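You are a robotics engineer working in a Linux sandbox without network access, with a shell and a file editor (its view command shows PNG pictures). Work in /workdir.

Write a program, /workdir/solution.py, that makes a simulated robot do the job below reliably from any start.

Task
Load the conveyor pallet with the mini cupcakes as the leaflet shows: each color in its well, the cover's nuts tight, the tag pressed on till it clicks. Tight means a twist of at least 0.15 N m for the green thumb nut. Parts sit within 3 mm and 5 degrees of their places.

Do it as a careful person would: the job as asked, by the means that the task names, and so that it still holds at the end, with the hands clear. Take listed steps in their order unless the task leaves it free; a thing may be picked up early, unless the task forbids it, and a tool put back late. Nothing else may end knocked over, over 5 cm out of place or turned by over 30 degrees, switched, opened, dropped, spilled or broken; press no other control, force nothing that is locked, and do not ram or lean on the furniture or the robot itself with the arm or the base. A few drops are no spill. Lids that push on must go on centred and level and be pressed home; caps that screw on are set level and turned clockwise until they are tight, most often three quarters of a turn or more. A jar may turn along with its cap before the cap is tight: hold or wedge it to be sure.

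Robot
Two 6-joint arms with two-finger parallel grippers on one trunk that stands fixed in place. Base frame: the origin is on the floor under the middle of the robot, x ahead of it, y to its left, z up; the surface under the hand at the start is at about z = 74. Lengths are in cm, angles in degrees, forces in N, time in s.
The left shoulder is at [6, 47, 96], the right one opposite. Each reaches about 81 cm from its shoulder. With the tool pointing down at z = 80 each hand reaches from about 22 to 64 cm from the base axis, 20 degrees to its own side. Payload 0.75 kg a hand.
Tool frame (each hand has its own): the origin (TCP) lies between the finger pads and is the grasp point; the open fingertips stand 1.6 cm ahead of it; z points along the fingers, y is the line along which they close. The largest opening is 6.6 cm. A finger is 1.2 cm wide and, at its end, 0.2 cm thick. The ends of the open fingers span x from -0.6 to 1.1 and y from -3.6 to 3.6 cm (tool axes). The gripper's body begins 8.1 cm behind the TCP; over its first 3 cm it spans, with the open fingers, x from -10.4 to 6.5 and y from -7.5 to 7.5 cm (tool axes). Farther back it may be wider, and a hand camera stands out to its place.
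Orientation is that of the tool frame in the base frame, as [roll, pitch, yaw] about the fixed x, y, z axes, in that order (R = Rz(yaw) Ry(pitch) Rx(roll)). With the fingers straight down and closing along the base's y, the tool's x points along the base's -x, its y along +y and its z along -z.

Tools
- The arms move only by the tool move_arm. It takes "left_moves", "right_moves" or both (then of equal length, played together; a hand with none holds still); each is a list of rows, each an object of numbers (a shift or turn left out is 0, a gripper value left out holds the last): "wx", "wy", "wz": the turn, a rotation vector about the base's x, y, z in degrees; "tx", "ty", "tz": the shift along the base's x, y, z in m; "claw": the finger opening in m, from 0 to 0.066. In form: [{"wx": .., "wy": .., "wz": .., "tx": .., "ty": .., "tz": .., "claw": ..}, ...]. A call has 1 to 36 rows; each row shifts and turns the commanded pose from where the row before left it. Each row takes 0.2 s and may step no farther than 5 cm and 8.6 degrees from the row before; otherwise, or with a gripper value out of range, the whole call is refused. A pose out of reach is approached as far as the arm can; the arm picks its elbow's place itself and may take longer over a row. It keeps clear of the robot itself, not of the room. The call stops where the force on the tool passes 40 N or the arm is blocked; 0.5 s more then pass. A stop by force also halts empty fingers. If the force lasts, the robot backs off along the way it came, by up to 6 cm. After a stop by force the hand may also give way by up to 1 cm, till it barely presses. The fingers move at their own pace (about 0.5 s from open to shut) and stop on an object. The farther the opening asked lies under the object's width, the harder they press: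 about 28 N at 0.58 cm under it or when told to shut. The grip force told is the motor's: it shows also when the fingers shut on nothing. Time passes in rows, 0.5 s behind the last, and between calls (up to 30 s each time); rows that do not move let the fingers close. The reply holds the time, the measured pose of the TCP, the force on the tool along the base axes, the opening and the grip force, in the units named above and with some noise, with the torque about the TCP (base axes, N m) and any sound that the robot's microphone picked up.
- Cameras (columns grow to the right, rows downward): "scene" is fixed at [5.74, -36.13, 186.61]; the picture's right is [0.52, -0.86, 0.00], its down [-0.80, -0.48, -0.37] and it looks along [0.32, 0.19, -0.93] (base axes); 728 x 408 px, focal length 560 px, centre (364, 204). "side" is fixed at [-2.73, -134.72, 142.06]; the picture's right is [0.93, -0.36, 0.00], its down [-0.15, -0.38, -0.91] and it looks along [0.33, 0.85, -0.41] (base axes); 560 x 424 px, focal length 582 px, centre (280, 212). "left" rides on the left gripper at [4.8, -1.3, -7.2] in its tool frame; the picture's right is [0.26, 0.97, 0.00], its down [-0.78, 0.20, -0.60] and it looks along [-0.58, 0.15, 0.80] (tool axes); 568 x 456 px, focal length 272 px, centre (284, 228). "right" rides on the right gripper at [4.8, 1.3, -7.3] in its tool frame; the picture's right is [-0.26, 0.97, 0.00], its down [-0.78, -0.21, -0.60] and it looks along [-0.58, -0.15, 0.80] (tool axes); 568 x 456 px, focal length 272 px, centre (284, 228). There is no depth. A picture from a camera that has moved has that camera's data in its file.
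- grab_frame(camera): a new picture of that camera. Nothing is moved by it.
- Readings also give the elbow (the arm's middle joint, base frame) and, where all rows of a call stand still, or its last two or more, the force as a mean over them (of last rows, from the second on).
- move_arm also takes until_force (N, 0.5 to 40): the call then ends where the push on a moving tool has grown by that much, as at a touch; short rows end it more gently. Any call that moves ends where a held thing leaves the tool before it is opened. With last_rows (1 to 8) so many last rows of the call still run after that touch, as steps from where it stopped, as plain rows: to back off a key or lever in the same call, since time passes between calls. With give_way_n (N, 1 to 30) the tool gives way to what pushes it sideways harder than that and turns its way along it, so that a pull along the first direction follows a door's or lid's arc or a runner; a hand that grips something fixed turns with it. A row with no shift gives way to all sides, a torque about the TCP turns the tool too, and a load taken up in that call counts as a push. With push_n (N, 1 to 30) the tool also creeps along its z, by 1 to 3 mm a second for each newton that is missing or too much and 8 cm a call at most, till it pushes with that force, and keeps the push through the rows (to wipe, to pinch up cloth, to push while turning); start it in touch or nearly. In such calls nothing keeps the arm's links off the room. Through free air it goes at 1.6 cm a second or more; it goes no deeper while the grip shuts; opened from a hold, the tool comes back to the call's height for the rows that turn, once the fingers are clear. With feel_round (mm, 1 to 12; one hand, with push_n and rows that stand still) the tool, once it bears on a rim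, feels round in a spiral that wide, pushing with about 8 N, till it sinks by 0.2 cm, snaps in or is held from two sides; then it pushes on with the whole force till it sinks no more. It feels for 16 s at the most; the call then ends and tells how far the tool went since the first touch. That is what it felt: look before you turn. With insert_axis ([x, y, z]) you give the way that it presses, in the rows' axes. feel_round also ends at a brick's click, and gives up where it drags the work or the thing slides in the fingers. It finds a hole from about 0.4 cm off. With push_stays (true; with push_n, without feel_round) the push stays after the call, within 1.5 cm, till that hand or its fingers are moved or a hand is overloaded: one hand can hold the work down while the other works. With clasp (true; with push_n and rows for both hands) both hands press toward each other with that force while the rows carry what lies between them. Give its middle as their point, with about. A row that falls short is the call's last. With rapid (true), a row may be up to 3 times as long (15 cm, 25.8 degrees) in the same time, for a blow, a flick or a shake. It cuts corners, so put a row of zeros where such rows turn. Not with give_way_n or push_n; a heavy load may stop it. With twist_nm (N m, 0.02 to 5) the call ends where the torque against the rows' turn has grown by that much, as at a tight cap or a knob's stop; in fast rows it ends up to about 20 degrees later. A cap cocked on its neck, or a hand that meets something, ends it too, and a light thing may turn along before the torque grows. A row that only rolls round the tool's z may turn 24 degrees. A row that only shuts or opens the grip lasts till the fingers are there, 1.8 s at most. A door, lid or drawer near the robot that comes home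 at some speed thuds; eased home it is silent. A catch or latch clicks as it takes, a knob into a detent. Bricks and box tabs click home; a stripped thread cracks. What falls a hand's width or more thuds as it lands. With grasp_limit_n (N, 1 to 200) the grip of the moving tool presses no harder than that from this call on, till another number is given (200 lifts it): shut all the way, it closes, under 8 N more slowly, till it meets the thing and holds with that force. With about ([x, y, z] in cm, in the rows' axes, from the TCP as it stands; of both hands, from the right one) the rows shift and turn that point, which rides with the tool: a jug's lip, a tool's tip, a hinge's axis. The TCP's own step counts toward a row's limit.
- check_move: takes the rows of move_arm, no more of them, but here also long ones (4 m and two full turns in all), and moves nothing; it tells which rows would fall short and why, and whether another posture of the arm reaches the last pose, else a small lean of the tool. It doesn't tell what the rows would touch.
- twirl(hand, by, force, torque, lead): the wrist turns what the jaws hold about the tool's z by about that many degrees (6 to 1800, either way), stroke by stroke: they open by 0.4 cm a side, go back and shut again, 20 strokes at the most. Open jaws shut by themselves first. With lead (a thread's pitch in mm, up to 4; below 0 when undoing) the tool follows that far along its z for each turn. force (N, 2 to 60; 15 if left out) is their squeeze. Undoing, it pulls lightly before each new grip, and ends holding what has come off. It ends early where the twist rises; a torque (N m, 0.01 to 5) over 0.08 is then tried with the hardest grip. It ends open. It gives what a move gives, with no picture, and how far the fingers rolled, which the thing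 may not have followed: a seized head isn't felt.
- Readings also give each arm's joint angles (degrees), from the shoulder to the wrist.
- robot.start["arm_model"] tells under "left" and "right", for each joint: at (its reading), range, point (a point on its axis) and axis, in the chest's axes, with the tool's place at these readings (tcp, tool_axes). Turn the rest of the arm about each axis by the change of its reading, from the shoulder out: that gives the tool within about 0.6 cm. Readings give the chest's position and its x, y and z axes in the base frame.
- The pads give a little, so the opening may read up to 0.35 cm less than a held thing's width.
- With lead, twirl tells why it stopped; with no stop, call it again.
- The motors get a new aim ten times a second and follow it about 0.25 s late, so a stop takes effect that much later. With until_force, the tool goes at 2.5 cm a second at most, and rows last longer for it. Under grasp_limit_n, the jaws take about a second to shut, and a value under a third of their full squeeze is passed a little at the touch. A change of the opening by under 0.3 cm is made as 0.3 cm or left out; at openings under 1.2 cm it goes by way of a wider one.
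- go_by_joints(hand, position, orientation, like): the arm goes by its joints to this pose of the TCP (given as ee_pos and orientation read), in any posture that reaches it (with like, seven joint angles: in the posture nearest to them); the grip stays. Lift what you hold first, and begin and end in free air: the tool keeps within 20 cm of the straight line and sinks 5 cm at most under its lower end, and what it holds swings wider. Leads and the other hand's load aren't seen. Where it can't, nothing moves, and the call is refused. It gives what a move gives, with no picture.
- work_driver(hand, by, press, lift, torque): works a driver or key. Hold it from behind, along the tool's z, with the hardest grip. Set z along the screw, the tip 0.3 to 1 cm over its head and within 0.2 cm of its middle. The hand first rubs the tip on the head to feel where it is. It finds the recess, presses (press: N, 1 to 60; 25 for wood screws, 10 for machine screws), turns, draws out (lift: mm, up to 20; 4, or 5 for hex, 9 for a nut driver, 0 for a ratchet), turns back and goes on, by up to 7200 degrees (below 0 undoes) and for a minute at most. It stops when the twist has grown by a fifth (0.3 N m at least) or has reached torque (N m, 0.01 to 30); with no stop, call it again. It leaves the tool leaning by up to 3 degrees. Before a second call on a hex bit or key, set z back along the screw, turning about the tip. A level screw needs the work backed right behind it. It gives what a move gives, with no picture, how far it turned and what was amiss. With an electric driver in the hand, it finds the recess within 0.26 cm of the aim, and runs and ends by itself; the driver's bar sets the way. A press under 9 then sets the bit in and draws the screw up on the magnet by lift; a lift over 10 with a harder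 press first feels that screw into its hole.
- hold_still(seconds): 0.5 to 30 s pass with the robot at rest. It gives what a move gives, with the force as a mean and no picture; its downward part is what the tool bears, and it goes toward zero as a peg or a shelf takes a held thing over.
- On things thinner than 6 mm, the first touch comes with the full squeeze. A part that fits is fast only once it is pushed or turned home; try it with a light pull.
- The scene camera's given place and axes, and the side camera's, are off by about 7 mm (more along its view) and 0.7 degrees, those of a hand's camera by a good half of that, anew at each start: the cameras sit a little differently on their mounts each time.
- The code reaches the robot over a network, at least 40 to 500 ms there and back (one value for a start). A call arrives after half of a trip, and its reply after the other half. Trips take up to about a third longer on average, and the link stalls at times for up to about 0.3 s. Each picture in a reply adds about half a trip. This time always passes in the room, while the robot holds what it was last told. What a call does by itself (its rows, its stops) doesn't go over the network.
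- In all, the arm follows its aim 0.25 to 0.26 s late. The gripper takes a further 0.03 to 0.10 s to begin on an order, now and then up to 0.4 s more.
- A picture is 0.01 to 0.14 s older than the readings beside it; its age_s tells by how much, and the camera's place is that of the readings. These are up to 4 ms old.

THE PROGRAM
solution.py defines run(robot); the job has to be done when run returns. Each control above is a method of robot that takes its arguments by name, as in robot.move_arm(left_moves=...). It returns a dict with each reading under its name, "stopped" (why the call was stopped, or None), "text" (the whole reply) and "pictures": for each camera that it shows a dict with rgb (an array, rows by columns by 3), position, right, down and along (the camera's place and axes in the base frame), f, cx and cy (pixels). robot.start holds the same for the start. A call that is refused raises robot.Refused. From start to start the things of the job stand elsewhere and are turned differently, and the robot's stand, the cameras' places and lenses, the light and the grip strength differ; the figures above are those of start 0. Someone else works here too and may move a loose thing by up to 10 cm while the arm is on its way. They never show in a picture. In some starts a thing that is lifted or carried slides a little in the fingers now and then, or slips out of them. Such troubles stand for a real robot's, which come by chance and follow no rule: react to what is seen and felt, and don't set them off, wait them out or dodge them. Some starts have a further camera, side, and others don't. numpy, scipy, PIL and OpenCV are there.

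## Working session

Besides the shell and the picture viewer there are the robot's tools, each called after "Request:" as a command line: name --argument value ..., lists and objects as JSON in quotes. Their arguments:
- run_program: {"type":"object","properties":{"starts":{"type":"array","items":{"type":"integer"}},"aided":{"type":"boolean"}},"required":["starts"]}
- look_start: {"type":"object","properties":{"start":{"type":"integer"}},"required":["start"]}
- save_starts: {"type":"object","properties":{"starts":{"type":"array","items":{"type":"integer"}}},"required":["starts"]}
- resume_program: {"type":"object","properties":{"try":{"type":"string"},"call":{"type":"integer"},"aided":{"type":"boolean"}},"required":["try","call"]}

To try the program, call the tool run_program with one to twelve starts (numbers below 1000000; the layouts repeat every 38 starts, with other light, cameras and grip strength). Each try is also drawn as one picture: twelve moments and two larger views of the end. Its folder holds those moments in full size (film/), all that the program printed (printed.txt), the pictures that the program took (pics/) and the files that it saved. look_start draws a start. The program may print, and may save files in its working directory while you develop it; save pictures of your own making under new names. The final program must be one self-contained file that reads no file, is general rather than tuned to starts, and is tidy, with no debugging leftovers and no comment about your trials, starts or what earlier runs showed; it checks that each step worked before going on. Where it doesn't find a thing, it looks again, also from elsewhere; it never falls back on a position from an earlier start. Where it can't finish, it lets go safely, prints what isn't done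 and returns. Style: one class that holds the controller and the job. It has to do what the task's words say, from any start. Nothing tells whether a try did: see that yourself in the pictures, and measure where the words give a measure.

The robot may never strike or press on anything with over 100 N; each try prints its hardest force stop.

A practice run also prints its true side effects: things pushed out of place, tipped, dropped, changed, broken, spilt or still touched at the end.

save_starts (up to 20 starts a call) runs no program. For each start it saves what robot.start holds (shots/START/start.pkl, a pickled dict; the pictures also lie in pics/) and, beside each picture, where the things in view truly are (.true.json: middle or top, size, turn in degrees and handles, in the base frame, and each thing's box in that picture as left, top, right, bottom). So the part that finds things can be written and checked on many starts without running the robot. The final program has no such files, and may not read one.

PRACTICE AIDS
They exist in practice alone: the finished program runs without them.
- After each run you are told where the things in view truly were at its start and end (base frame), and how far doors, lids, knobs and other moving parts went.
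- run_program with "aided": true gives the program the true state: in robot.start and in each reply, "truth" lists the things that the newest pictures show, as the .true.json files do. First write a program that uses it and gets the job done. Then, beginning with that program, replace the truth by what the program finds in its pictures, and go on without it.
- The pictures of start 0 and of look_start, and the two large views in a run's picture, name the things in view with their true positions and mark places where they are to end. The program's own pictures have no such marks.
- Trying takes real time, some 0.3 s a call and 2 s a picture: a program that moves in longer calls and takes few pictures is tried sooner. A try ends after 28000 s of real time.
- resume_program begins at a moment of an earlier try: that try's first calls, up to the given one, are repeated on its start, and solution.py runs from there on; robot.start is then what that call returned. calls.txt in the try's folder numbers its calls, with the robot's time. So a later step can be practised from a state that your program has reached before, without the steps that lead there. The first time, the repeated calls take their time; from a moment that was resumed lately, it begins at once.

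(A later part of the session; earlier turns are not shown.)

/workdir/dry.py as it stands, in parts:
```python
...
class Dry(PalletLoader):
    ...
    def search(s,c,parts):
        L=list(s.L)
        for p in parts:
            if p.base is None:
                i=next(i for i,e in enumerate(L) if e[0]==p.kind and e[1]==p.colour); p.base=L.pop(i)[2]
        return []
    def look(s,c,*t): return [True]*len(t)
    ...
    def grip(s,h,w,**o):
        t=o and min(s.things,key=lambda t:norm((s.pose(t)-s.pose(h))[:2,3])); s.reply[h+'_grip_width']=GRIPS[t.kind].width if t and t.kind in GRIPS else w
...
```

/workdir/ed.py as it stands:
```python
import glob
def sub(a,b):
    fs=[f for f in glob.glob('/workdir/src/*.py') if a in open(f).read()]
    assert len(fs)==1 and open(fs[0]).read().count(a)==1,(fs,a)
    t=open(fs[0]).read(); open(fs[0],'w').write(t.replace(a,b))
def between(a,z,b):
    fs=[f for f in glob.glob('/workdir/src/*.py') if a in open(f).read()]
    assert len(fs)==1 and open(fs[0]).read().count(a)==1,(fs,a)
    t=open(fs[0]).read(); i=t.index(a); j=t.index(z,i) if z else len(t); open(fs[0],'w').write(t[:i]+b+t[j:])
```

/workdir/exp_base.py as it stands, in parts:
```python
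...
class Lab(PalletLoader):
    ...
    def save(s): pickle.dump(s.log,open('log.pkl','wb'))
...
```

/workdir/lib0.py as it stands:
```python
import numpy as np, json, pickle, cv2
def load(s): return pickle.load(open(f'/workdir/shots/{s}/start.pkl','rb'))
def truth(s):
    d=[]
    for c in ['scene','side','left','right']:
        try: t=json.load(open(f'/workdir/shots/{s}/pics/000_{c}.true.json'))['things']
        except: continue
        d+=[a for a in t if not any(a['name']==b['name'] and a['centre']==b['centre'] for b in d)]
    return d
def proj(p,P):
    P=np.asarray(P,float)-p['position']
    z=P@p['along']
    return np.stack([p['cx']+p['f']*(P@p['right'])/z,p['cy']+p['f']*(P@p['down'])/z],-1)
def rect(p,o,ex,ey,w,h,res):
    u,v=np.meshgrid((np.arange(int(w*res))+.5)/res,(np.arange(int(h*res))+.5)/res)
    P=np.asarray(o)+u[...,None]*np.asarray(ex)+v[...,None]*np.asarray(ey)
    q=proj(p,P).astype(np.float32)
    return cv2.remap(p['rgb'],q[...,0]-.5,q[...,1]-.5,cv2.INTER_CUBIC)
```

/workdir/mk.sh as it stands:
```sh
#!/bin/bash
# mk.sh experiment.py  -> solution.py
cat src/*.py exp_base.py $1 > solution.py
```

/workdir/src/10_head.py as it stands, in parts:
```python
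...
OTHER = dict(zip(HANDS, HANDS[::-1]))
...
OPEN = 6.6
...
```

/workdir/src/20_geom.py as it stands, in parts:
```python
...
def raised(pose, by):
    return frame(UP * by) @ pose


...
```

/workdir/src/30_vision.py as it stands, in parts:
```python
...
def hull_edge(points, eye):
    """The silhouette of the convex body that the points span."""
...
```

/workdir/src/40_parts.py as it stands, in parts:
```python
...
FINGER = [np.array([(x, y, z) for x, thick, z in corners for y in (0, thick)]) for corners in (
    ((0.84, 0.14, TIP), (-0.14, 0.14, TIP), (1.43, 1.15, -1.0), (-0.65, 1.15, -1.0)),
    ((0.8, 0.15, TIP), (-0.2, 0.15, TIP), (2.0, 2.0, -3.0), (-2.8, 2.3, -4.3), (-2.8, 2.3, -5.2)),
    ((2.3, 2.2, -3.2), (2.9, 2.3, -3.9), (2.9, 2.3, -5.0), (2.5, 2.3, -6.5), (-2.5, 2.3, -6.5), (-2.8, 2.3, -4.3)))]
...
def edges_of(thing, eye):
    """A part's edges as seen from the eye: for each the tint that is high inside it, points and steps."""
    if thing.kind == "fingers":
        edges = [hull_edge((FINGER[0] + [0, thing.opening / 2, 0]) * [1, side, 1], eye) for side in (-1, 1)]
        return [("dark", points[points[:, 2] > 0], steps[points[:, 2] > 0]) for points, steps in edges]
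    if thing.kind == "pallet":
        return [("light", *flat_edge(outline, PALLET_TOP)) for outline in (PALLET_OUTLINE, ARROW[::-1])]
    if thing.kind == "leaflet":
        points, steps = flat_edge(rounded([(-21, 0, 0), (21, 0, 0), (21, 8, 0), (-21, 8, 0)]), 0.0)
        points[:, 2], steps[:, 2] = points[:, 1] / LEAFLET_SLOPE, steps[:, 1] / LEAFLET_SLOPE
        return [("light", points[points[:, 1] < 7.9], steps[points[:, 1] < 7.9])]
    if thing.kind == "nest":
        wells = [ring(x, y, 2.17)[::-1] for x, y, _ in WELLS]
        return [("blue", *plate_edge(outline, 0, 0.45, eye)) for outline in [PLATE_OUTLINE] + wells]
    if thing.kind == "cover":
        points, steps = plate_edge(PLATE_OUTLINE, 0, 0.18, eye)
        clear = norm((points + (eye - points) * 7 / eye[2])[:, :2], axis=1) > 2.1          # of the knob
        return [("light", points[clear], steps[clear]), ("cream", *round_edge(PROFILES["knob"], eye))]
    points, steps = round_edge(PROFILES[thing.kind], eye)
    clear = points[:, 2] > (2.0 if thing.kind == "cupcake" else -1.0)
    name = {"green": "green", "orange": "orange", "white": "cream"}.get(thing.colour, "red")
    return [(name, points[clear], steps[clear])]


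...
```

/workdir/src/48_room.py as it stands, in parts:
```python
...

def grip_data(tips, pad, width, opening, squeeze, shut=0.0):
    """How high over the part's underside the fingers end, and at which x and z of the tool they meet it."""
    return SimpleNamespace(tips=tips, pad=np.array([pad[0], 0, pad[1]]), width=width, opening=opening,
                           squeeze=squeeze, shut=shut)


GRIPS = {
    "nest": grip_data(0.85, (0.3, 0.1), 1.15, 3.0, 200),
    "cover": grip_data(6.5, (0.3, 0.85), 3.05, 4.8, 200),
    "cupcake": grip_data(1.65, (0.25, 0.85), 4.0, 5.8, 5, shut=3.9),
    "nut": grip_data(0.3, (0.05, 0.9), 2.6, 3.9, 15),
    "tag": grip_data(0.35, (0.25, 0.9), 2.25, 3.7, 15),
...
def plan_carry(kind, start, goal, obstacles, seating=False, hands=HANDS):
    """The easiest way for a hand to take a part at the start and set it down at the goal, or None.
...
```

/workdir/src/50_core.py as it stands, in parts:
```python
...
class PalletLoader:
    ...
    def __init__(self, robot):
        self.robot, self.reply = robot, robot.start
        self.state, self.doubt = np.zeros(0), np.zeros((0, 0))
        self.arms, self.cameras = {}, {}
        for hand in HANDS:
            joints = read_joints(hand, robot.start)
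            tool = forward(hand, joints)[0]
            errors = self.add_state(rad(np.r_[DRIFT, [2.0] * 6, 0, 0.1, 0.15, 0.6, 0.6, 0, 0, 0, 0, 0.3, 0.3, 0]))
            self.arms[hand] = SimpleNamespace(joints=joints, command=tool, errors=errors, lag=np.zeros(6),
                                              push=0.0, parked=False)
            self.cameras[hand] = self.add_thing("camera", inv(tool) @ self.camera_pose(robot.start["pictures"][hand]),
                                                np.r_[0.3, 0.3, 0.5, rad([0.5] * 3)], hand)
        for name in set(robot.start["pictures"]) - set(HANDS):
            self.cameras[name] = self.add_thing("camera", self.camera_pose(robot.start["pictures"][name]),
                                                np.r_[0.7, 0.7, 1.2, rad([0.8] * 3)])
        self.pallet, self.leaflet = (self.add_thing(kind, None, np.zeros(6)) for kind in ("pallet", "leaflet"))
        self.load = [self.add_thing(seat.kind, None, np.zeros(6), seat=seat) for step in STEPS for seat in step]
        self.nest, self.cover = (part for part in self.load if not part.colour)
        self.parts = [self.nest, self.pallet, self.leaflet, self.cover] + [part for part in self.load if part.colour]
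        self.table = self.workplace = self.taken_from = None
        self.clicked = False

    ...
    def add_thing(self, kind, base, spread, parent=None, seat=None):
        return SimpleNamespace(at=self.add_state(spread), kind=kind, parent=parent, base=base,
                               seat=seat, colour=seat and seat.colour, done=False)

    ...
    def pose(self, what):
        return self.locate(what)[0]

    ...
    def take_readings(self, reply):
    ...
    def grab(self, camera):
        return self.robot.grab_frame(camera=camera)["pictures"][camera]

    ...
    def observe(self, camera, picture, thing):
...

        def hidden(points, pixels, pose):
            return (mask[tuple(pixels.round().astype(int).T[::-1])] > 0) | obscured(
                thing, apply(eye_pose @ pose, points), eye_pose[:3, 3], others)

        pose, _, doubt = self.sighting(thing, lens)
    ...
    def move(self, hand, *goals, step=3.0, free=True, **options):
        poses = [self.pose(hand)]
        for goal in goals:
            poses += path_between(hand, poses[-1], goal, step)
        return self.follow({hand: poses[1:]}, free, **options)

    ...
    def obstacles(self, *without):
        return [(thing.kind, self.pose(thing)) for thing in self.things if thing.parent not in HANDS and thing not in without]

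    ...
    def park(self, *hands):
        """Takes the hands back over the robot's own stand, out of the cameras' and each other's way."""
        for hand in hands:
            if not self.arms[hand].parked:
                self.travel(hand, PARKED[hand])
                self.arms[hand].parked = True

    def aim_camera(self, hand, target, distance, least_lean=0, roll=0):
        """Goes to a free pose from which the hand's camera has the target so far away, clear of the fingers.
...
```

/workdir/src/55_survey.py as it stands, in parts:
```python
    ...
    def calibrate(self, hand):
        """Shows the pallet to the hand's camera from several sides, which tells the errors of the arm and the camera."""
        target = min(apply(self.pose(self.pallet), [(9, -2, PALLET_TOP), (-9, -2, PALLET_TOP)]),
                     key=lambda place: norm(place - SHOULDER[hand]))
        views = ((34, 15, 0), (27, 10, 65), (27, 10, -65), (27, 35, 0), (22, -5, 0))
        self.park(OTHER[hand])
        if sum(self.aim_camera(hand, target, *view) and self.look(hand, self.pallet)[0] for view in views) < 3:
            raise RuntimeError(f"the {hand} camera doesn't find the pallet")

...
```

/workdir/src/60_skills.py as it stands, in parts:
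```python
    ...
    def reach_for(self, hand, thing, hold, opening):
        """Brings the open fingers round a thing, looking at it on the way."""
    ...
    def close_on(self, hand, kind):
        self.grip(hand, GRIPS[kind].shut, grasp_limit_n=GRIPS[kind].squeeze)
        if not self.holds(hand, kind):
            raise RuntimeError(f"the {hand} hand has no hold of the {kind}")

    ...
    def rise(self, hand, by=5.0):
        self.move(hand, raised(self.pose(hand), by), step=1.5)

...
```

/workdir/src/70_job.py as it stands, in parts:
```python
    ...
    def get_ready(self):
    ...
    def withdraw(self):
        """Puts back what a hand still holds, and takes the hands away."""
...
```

```bash
cd /workdir && cat > t.py <<'E'
from ed import *
# fingers as a thing that the hand's camera sees
sub('''                                              push=0.0, parked=False)
''','''                                              push=0.0, parked=False,
                                              fingers=self.add_thing("fingers", np.eye(4), [0.03] * 3 + [0] * 3, hand))
''')
sub('''        edges = [hull_edge((FINGER[0] + [0, thing.opening / 2, 0]) * [1, side, 1], eye) for side in (-1, 1)]''',
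'''        edges = [hull_edge((FINGER[0] + [0, OPEN / 2, 0]) * [1, side, 1], eye) for side in (-1, 1)]''')
sub('''        def hidden(points, pixels, pose):
''','''        def hidden(points, pixels, pose):
            if thing.kind == "fingers":
                return np.zeros(len(points), bool)
''')
sub('''        """Shows the pallet to the hand's camera from several sides, which tells the errors of the arm and the camera."""''',
'''        """Shows the pallet to the hand's camera from several sides, and the fingertips before it.
        That tells the errors of the arm and of the camera."""''')
sub('''        if sum(self.aim_camera(hand, target, *view) and self.look(hand, self.pallet)[0] for view in views) < 3:
''','''        self.grip(hand, OPEN)
        seen = [self.look(hand, self.pallet, self.arms[hand].fingers)[0]
                for view in views if self.aim_camera(hand, target, *view)]
        if seen.count(True) < 3:
''')
sub('"nest": grip_data(0.85, (0.3, 0.1)','"nest": grip_data(1.1, (0.3, 0.3)')
sub('''def grip_data(tips, pad, width, opening, squeeze, shut=0.0):''','''def grip_data(tips, pad, width, opening, squeeze):''')
sub('''    return SimpleNamespace(tips=tips, pad=np.array([pad[0], 0, pad[1]]), width=width, opening=opening,
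                           squeeze=squeeze, shut=shut)''','''    return SimpleNamespace(tips=tips, pad=np.array([pad[0], 0, pad[1]]), width=width, opening=opening, squeeze=squeeze)''')
sub('grip_data(1.65, (0.25, 0.85), 4.0, 5.8, 5, shut=3.9)','grip_data(1.6, (0.3, 0.95), 4.05, 5.8, 4)')
sub('self.grip(hand, GRIPS[kind].shut, grasp','self.grip(hand, 0, grasp')
E
python3 t.py; cat > e1.py <<'E'

def run(robot):
    s=Lab(robot); s.get_ready()
    hard=abs(s.pose(s.pallet)[1,3]+7.8)<2
    cs=[p for p in s.load if p.kind=='cupcake']
    for c,lim in zip(cs,(10,14,200,4,4,5) if hard else (3,4,5,6,7,8)):
        try:
            plan=plan_carry('cupcake',s.pose(c),s.pose(c),s.obstacles(c)); h=plan.hand
            s.park(OTHER[h]); s.reach_for(h,c,plan.hold,5.8); out=[]; t0=s.reply['clock']
            def rec(r): out.append('%.1fs %.2f/%.1f%s'%(r['clock']-t0,r[h+'_grip_width'],r[h+'_grasp_force'],'!' if r['stopped'] else ''))
            rec(s.take_readings(robot.move_arm(**{h+'_moves':[{'claw':0}]},grasp_limit_n=lim)))
            for k in range(5): rec(s.take_readings(robot.move_arm(**{h+'_moves':[{}]})))
            P=s.pose(h); rec(s.move(h,raised(P,3),step=1.0)); s.grab(h)
            for k in range(3): rec(s.take_readings(robot.move_arm(**{h+'_moves':[{}]*10})))
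            rec(s.move(h,P,step=1.0)); s.grip(h,5.8); s.rise(h); s.grab(h)
            print(c.colour,s.pose(c)[:2,3],h,lim,' '.join(out),s.npic)
        except RuntimeError as e: print(c.colour,lim,e); s.withdraw()
    s.withdraw(); s.save()
E
./mk.sh e1.py; timeout 100 python3 dry.py 7
```

```text
7 19s br*:L0(0.7) SLIDE[-3.  6.][0, 0] ne:R0(1.0) wh:R0(2.8) pi:L0(3.4) br:R0(2.7) wh:L0(2.7) br:L6(3.6) pi:R0(2.7) co:L6(2.1) gr:L0(3.5) gr*:L6(8.1) gr:R0(4.0) or:R12(4.2) 
```

Request:
run_program --starts '[9,5]' --aided true

```text
start 9: the program ran to its end; ended at 332 s after 180 calls; force stops 0; side effects: pallet cake2 broken; picture: runs/025_start9/film.png
truly, at the start (base frame, cm): conveyor pallet middle [49.7, -7.8, 75.9], turned -94.0 degrees; nest plate middle [48.0, -44.2, 75.8], turned 13.0 degrees; pink mini cupcake middle [27.1, -27.2, 76.7], turned 177.0 degrees; white mini cupcake middle [30.8, 12.9, 76.7], turned -68.0 degrees; brown mini cupcake middle [33.2, -4.8, 76.7], turned -1.0 degrees; white mini cupcake middle [35.5, -11.6, 76.7], turned 24.0 degrees; brown mini cupcake middle [28.5, 2.6, 76.7], turned -38.0 degrees; pink mini cupcake middle [26.8, -20.1, 76.7], turned -85.0 degrees; clear cover middle [39.0, 33.7, 77.9], turned 157.0 degrees; green thumb nut middle [28.2, -13.9, 74.8], turned -113.0 degrees; green thumb nut middle [47.2, 14.5, 74.8], turned -149.0 degrees; orange tag middle [41.5, -30.1, 74.9], turned 151.0 degrees; cupcake pallet leaflet middle [73.3, -8.1, 87.3], turned -97.0 degrees
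truly, at the end (base frame, cm): conveyor pallet middle [49.7, -7.8, 75.9], turned -94.0 degrees; nest plate middle [48.0, -44.2, 75.8], turned 13.0 degrees; pink mini cupcake middle [26.9, -27.4, 76.7], turned 177.0 degrees; white mini cupcake middle [30.9, 12.6, 76.7], turned -67.0 degrees; brown mini cupcake middle [33.2, -4.9, 76.7], turned -1.0 degrees; white mini cupcake middle [35.4, -11.5, 76.7], turned 24.0 degrees; brown mini cupcake middle [28.6, 2.5, 76.7], turned -38.0 degrees; pink mini cupcake middle [26.9, -20.1, 76.7], turned -85.0 degrees; clear cover middle [39.0, 33.7, 77.9], turned 157.0 degrees; green thumb nut middle [28.2, -13.9, 74.8], turned -113.0 degrees; green thumb nut middle [47.2, 14.5, 74.8], turned -149.0 degrees; orange tag middle [41.5, -30.1, 74.9], turned 151.0 degrees
pink [ 26.87 -27.11] right 10 2.9s 3.74/7.3 4.0s 3.61/8.0 5.1s 3.62/7.7 6.2s 3.62/8.1 7.3s 3.62/8.0 8.4s 3.62/8.2 10.7s 3.61/8.2 14.1s 3.61/7.9 17.0s 3.61/8.3 19.9s 3.61/8.2 22.1s 3.61/8.1 16
white [ 35.16 -11.27] right 14 2.2s 3.72/10.0 3.3s 3.47/11.9 4.4s 3.38/10.9 5.5s 3.34/11.0 6.6s 3.34/11.9 7.6s 3.34/11.7 9.9s 3.34/12.0 13.3s 3.34/11.6 16.2s 3.34/11.8 19.1s 3.34/11.5 21.4s 3.34/11.7 21
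brown [32.95 -4.37] left 200 1.9s 2.33/27.4 3.0s 1.80/28.9 4.0s 1.68/25.5 5.1s 1.67/25.4 6.2s 1.67/24.8 7.3s 1.67/24.8 9.6s 1.67/25.0 13.0s 1.67/25.4 15.9s 1.67/24.4 18.8s 1.67/25.0 21.2s 1.67/25.4 26
white [30.53 13.28] left 4 2.0s 4.01/5.0 3.1s 3.95/3.5 4.2s 3.95/3.5 5.3s 3.95/3.2 6.4s 3.95/3.2 7.5s 3.95/3.5 9.8s 3.95/3.5 13.2s 3.95/3.7 16.1s 3.95/3.3 19.0s 3.95/3.5 21.3s 3.95/3.6 31
brown [28.3   2.96] left 4 2.6s 3.91/9.9 4.2s 3.86/4.3 5.3s 3.86/4.0 6.4s 3.86/3.8 7.5s 3.86/4.0 8.5s 3.86/4.3 11.0s 3.86/4.4 14.4s 3.86/4.2 17.3s 3.86/4.1 20.2s 3.86/4.0 22.5s 3.86/4.2 36
pink [ 26.76 -19.73] right 5 2.1s 4.06/8.8 3.1s 3.88/4.1 4.2s 3.89/3.4 5.3s 3.89/3.4 6.4s 3.89/3.5 7.5s 3.89/3.3 9.8s 3.89/4.4 13.3s 3.89/3.5 16.1s 3.89/3.7 19.0s 3.89/3.2 21.3s 3.89/3.6 41

start 5: the program ran to its end; ended at 302 s after 171 calls; force stops 0; side effects: none; picture: runs/025_start5/film.png
truly, at the start (base frame, cm): conveyor pallet middle [50.0, -16.7, 75.9], turned -93.0 degrees; nest plate middle [48.2, -55.1, 75.8], turned 151.0 degrees; pink mini cupcake middle [33.7, -26.5, 76.7], turned -73.0 degrees; white mini cupcake middle [55.0, 6.1, 76.7], turned 94.0 degrees; brown mini cupcake middle [36.9, -11.1, 76.7], turned 7.0 degrees; white mini cupcake middle [34.4, 6.7, 76.7], turned 71.0 degrees; brown mini cupcake middle [24.3, 1.3, 76.7], turned 167.0 degrees; pink mini cupcake middle [25.2, -30.1, 76.7], turned 69.0 degrees; clear cover middle [38.7, 28.3, 77.9], turned 89.0 degrees; green thumb nut middle [30.8, -6.2, 74.8], turned 79.0 degrees; green thumb nut middle [43.0, 7.6, 74.8], turned -93.0 degrees; orange tag middle [48.5, -36.8, 74.9], turned -92.0 degrees
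truly, at the end (base frame, cm): conveyor pallet middle [50.0, -16.7, 75.9], turned -93.0 degrees; nest plate middle [48.2, -55.1, 75.8], turned 151.0 degrees; pink mini cupcake middle [33.9, -26.5, 76.7], turned -73.0 degrees; white mini cupcake middle [55.2, 5.8, 76.7], turned 94.0 degrees; brown mini cupcake middle [36.8, -11.1, 76.7], turned 7.0 degrees; white mini cupcake middle [34.5, 6.4, 76.7], turned 71.0 degrees; brown mini cupcake middle [24.3, 1.2, 76.7], turned 167.0 degrees; pink mini cupcake middle [25.3, -30.3, 76.7], turned 69.0 degrees; clear cover middle [38.7, 28.3, 77.9], turned 89.0 degrees; green thumb nut middle [30.8, -6.2, 74.8], turned 79.0 degrees; green thumb nut middle [43.0, 7.6, 74.8], turned -93.0 degrees; orange tag middle [48.5, -36.8, 74.9], turned -92.0 degrees
pink [ 24.82 -30.41] right 3 3.0s 4.02/7.0 3.9s 4.02/2.8 4.9s 4.02/3.3 5.9s 4.02/2.6 6.9s 4.02/3.1 7.8s 4.02/2.8 10.0s 4.02/2.4 13.3s 4.02/3.2 16.0s 4.02/2.8 18.8s 4.02/2.4 21.0s 4.02/2.9 16
white [54.93  5.55] left 4 2.5s 4.17/8.0 4.0s 3.84/4.7 5.0s 3.87/5.1 6.0s 3.87/4.6 7.0s 3.87/4.8 7.9s 3.87/5.3 10.2s 3.87/4.6 13.4s 3.87/4.5 16.2s 3.87/4.8 19.0s 3.87/5.2 21.2s 3.87/4.6 21
brown [24.3   1.17] left 5 3.0s 3.93/4.0 4.0s 3.90/3.3 5.0s 3.90/3.1 5.9s 3.90/3.1 6.9s 3.90/3.1 7.9s 3.90/3.8 10.1s 3.90/3.7 13.3s 3.90/3.2 16.1s 3.90/3.6 18.9s 3.90/4.0 21.1s 3.90/3.1 26
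white [34.43  6.49] left 6 2.0s 4.14/3.8 3.7s 3.78/5.3 4.6s 3.78/4.6 5.6s 3.78/4.7 6.6s 3.78/4.7 7.6s 3.78/5.2 9.8s 3.78/4.9 13.1s 3.78/5.3 15.9s 3.78/5.4 18.7s 3.78/5.0 20.9s 3.78/5.6 31
brown [ 36.73 -11.43] right 7 2.4s 4.02/5.3 3.4s 3.81/5.3 4.3s 3.81/5.1 5.3s 3.81/5.4 6.3s 3.81/5.1 7.3s 3.81/5.8 9.5s 3.81/5.3 12.7s 3.81/5.6 15.5s 3.81/5.4 18.3s 3.81/5.0 20.4s 3.81/5.7 36
pink [ 33.64 -26.82] right 8 2.1s 4.02/3.3 3.1s 3.75/5.4 4.1s 3.78/5.2 5.1s 3.78/4.4 6.0s 3.78/4.8 7.0s 3.78/4.8 9.2s 3.78/5.6 12.4s 3.78/5.6 15.2s 3.78/4.9 18.0s 3.78/4.9 20.2s 3.78/4.6 41
```

```bash
cd /workdir && grep -hE '#[0-9]+ (watch|hover|check_held|[a-z_]+) (left|right) .* ok .*rel' runs/024_start*/log.txt runs/021_start*/log.txt | python3 -c "
import sys,re,collections,numpy as np
D=collections.defaultdict(list)
for l in sys.stdin:
    m=re.search(r'#\d+ (\w+) (\w+) (?:\w+ )?(cupcake|nut|tag|nest|cover) ok.*true \[(.*?)\].*off \[(.*?)\] rel \[(.*?)\]',l)
    if not m: continue
    t=eval(m[4]); o=[float(x) for x in m[5].split()]
    if m[1] in('watch','hover','take','screw_on','press_on','set_down') and float(m[6].split()[0])**2<25: D[m[3],m[1]].append(o[2])
for k,v in sorted(D.items()): print(k,len(v),np.mean(v).round(2),np.std(v).round(2))
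"; grep -hE 'watch.*(nut|tag) ok|hover.*(nut|tag) ok' runs/024_start12/log.txt runs/021_start7/log.txt | cut -c1-150; grep -h 'fingers' runs/025*/log.txt | cut -c1-120 | head -12
```

```text
('cover', 'watch') 29 0.02 0.09
('cupcake', 'set_down') 14 -0.09 0.02
('cupcake', 'watch') 147 -0.14 0.11
('nest', 'watch') 127 -0.07 0.05
('nut', 'watch') 28 -0.07 0.08
('tag', 'watch') 7 -0.11 0.07
   #29 watch right orange tag ok p0.94 l113 s1 true [40.7, -8.3, 77.5] tilt 0 off [ 0.05  0.25 -0.04] rel [ 0.37 -0.05  2.01] tl 0.4
   #30 watch right orange tag ok p0.94 l112 s0 true [29.1, -12.1, 78.1] tilt 1 off [ 0.14  0.13 -0.23] rel [ 0.35 -0.06  2.04] tl 0.1
   #31 watch right orange tag ok p0.88 l112 s0 true [29.2, -11.9, 76.7] tilt 0 off [ 0.17  0.11 -0.16] rel [ 0.35 -0.06  2.04] tl 0.4
   #158 watch left green nut ok p1.00 l136 s1 true [50.5, 17.4, 77.8] tilt 0 off [-0.14  0.44 -0.07] rel [-0.05 -0.07  2.01] tl 0.4
   #159 watch left green nut ok p1.00 l135 s1 true [43.4, 10.0, 82.4] tilt 1 off [-0.13  0.34 -0.07] rel [-0.08 -0.07  2.02] tl 0.2
   #160 watch left green nut ok p1.00 l135 s0 true [43.4, 10.1, 79.2] tilt 1 off [-0.11  0.27 -0.1 ] rel [-0.09 -0.05  2.05] tl 0.2
   #161 watch left green nut ok p1.00 l134 s0 true [43.3, 10.1, 78.4] tilt 0 off [-0.04  0.24 -0.19] rel [-0.1  -0.04  2.08] tl 0.2
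   #110 watch left green nut ok p1.00 l140 s0 true [43.2, 17.5, 77.5] tilt 0 off [ 0.37 -0.32 -0.04] rel [-0.02  0.05  1.91] tl 0.4
   #111 watch left green nut ok p1.00 l139 s1 true [39.1, 11.1, 82.2] tilt 0 off [ 0.29 -0.38 -0.09] rel [-0.05  0.06  1.95] tl 0.5
   #112 watch left green nut ok p1.00 l138 s1 true [39.1, 11.1, 79.1] tilt 0 off [ 0.29 -0.36 -0.12] rel [-0.07  0.06  2.  ] tl 0.4
   #113 watch left green nut ok p1.00 l138 s1 true [39.0, 11.0, 78.5] tilt 1 off [ 0.32 -0.33 -0.18] rel [-0.12  0.06  2.01] tl 0.4
   #144 watch left green nut ok p1.00 l136 s2 true [54.0, 9.2, 77.7] tilt 0 off [ 0.34 -0.58 -0.06] rel [0.18 0.04 2.02] tl 0.4
   #145 watch left green nut ok p1.00 l141 s1 true [23.5, 7.3, 77.6] tilt 0 off [ 0.29 -0.11 -0.01] rel [0.16 0.04 2.08] tl 0.5
   #146 watch left green nut ok p1.00 l140 s0 true [23.4, 7.5, 76.3] tilt 1 off [ 0.3  -0.2   0.04] rel [0.14 0.04 2.11] tl 0.4
   #151 watch right green nut ok p1.00 l120 s1 true [23.7, 7.2, 77.7] tilt 0 off [ 0.26  0.01 -0.05] rel [ 0.01 -0.03  1.68] tl 0.6
   #152 watch right green nut ok p1.00 l120 s0 true [39.6, -16.5, 82.5] tilt 0 off [-0.19 -0.23 -0.14] rel [ 0.02 -0.03  1.69] tl 0.2
   #153 watch right green nut ok p1.00 l120 s0 true [39.4, -16.6, 79.0] tilt 0 off [-0.11 -0.17 -0.12] rel [ 0.03 -0.04  1.69] tl 0.3
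   #154 watch right green nut ok p1.00 l105 s6 true [39.6, -16.4, 78.4] tilt 0 off [-0.13 -0.24 -0.1 ] rel [-0.04 -0.05  1.65] tl 0.2
   #185 watch right orange tag ok p1.00 l99 s1 true [54.9, -8.8, 76.8] tilt 1 off [ 0.07 -0.4  -0.05] rel [ 0.51 -0.04  2.01] tl 1.3
   #186 watch right orange tag ok p1.00 l104 s2 true [34.0, -16.2, 80.8] tilt 1 off [-0.09 -0.2  -0.12] rel [ 0.46 -0.03  2.04] tl 0.4
   #187 watch right orange tag ok p1.00 l99 s1 true [34.1, -16.5, 77.5] tilt 1 off [-0.22 -0.24 -0.04] rel [ 0.45 -0.02  1.99] tl 0.6
   #188 watch right orange tag ok p0.93 l97 s1 true [34.1, -16.6, 76.3] tilt 1 off [-0.23 -0.16 -0.1 ] rel [ 0.46 -0.02  2.02] tl 0.1
   #2 calibrate left fingers ok p1.00 l210 s3  rel [0. 0. 0.] tl 158.5
   #3 calibrate left fingers ok p0.79 l210 s1  rel [0. 0. 0.] tl 161.5
   #4 calibrate left fingers ok p0.97 l210 s1  rel [ 0.01 -0.    0.  ] tl 162.4
   #5 calibrate left fingers ok p0.97 l210 s0  rel [0.01 0.   0.  ] tl 144.9
   #6 calibrate left fingers ok p0.97 l210 s0  rel [0.01 0.   0.  ] tl 160.9
   #7 calibrate right fingers ok p0.91 l226 s5  rel [ 0. -0. -0.] tl 166.3
   #8 calibrate right fingers ok p0.95 l225 s1  rel [-0. -0. -0.] tl 170.4
   #9 calibrate right fingers ok p0.97 l225 s1  rel [ 0. -0. -0.] tl 169.3
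   #10 calibrate right fingers ok p0.88 l226 s0  rel [-0.01 -0.   -0.  ] tl 144.9
   #11 calibrate right fingers ok p0.94 l226 s1  rel [-0.01 -0.   -0.  ] tl 174.7
   #2 calibrate left fingers ok p0.94 l208 s4  rel [-0.  0. -0.] tl 166.0
   #3 calibrate left fingers ok p0.97 l208 s0  rel [-0.  0. -0.] tl 170.2
```

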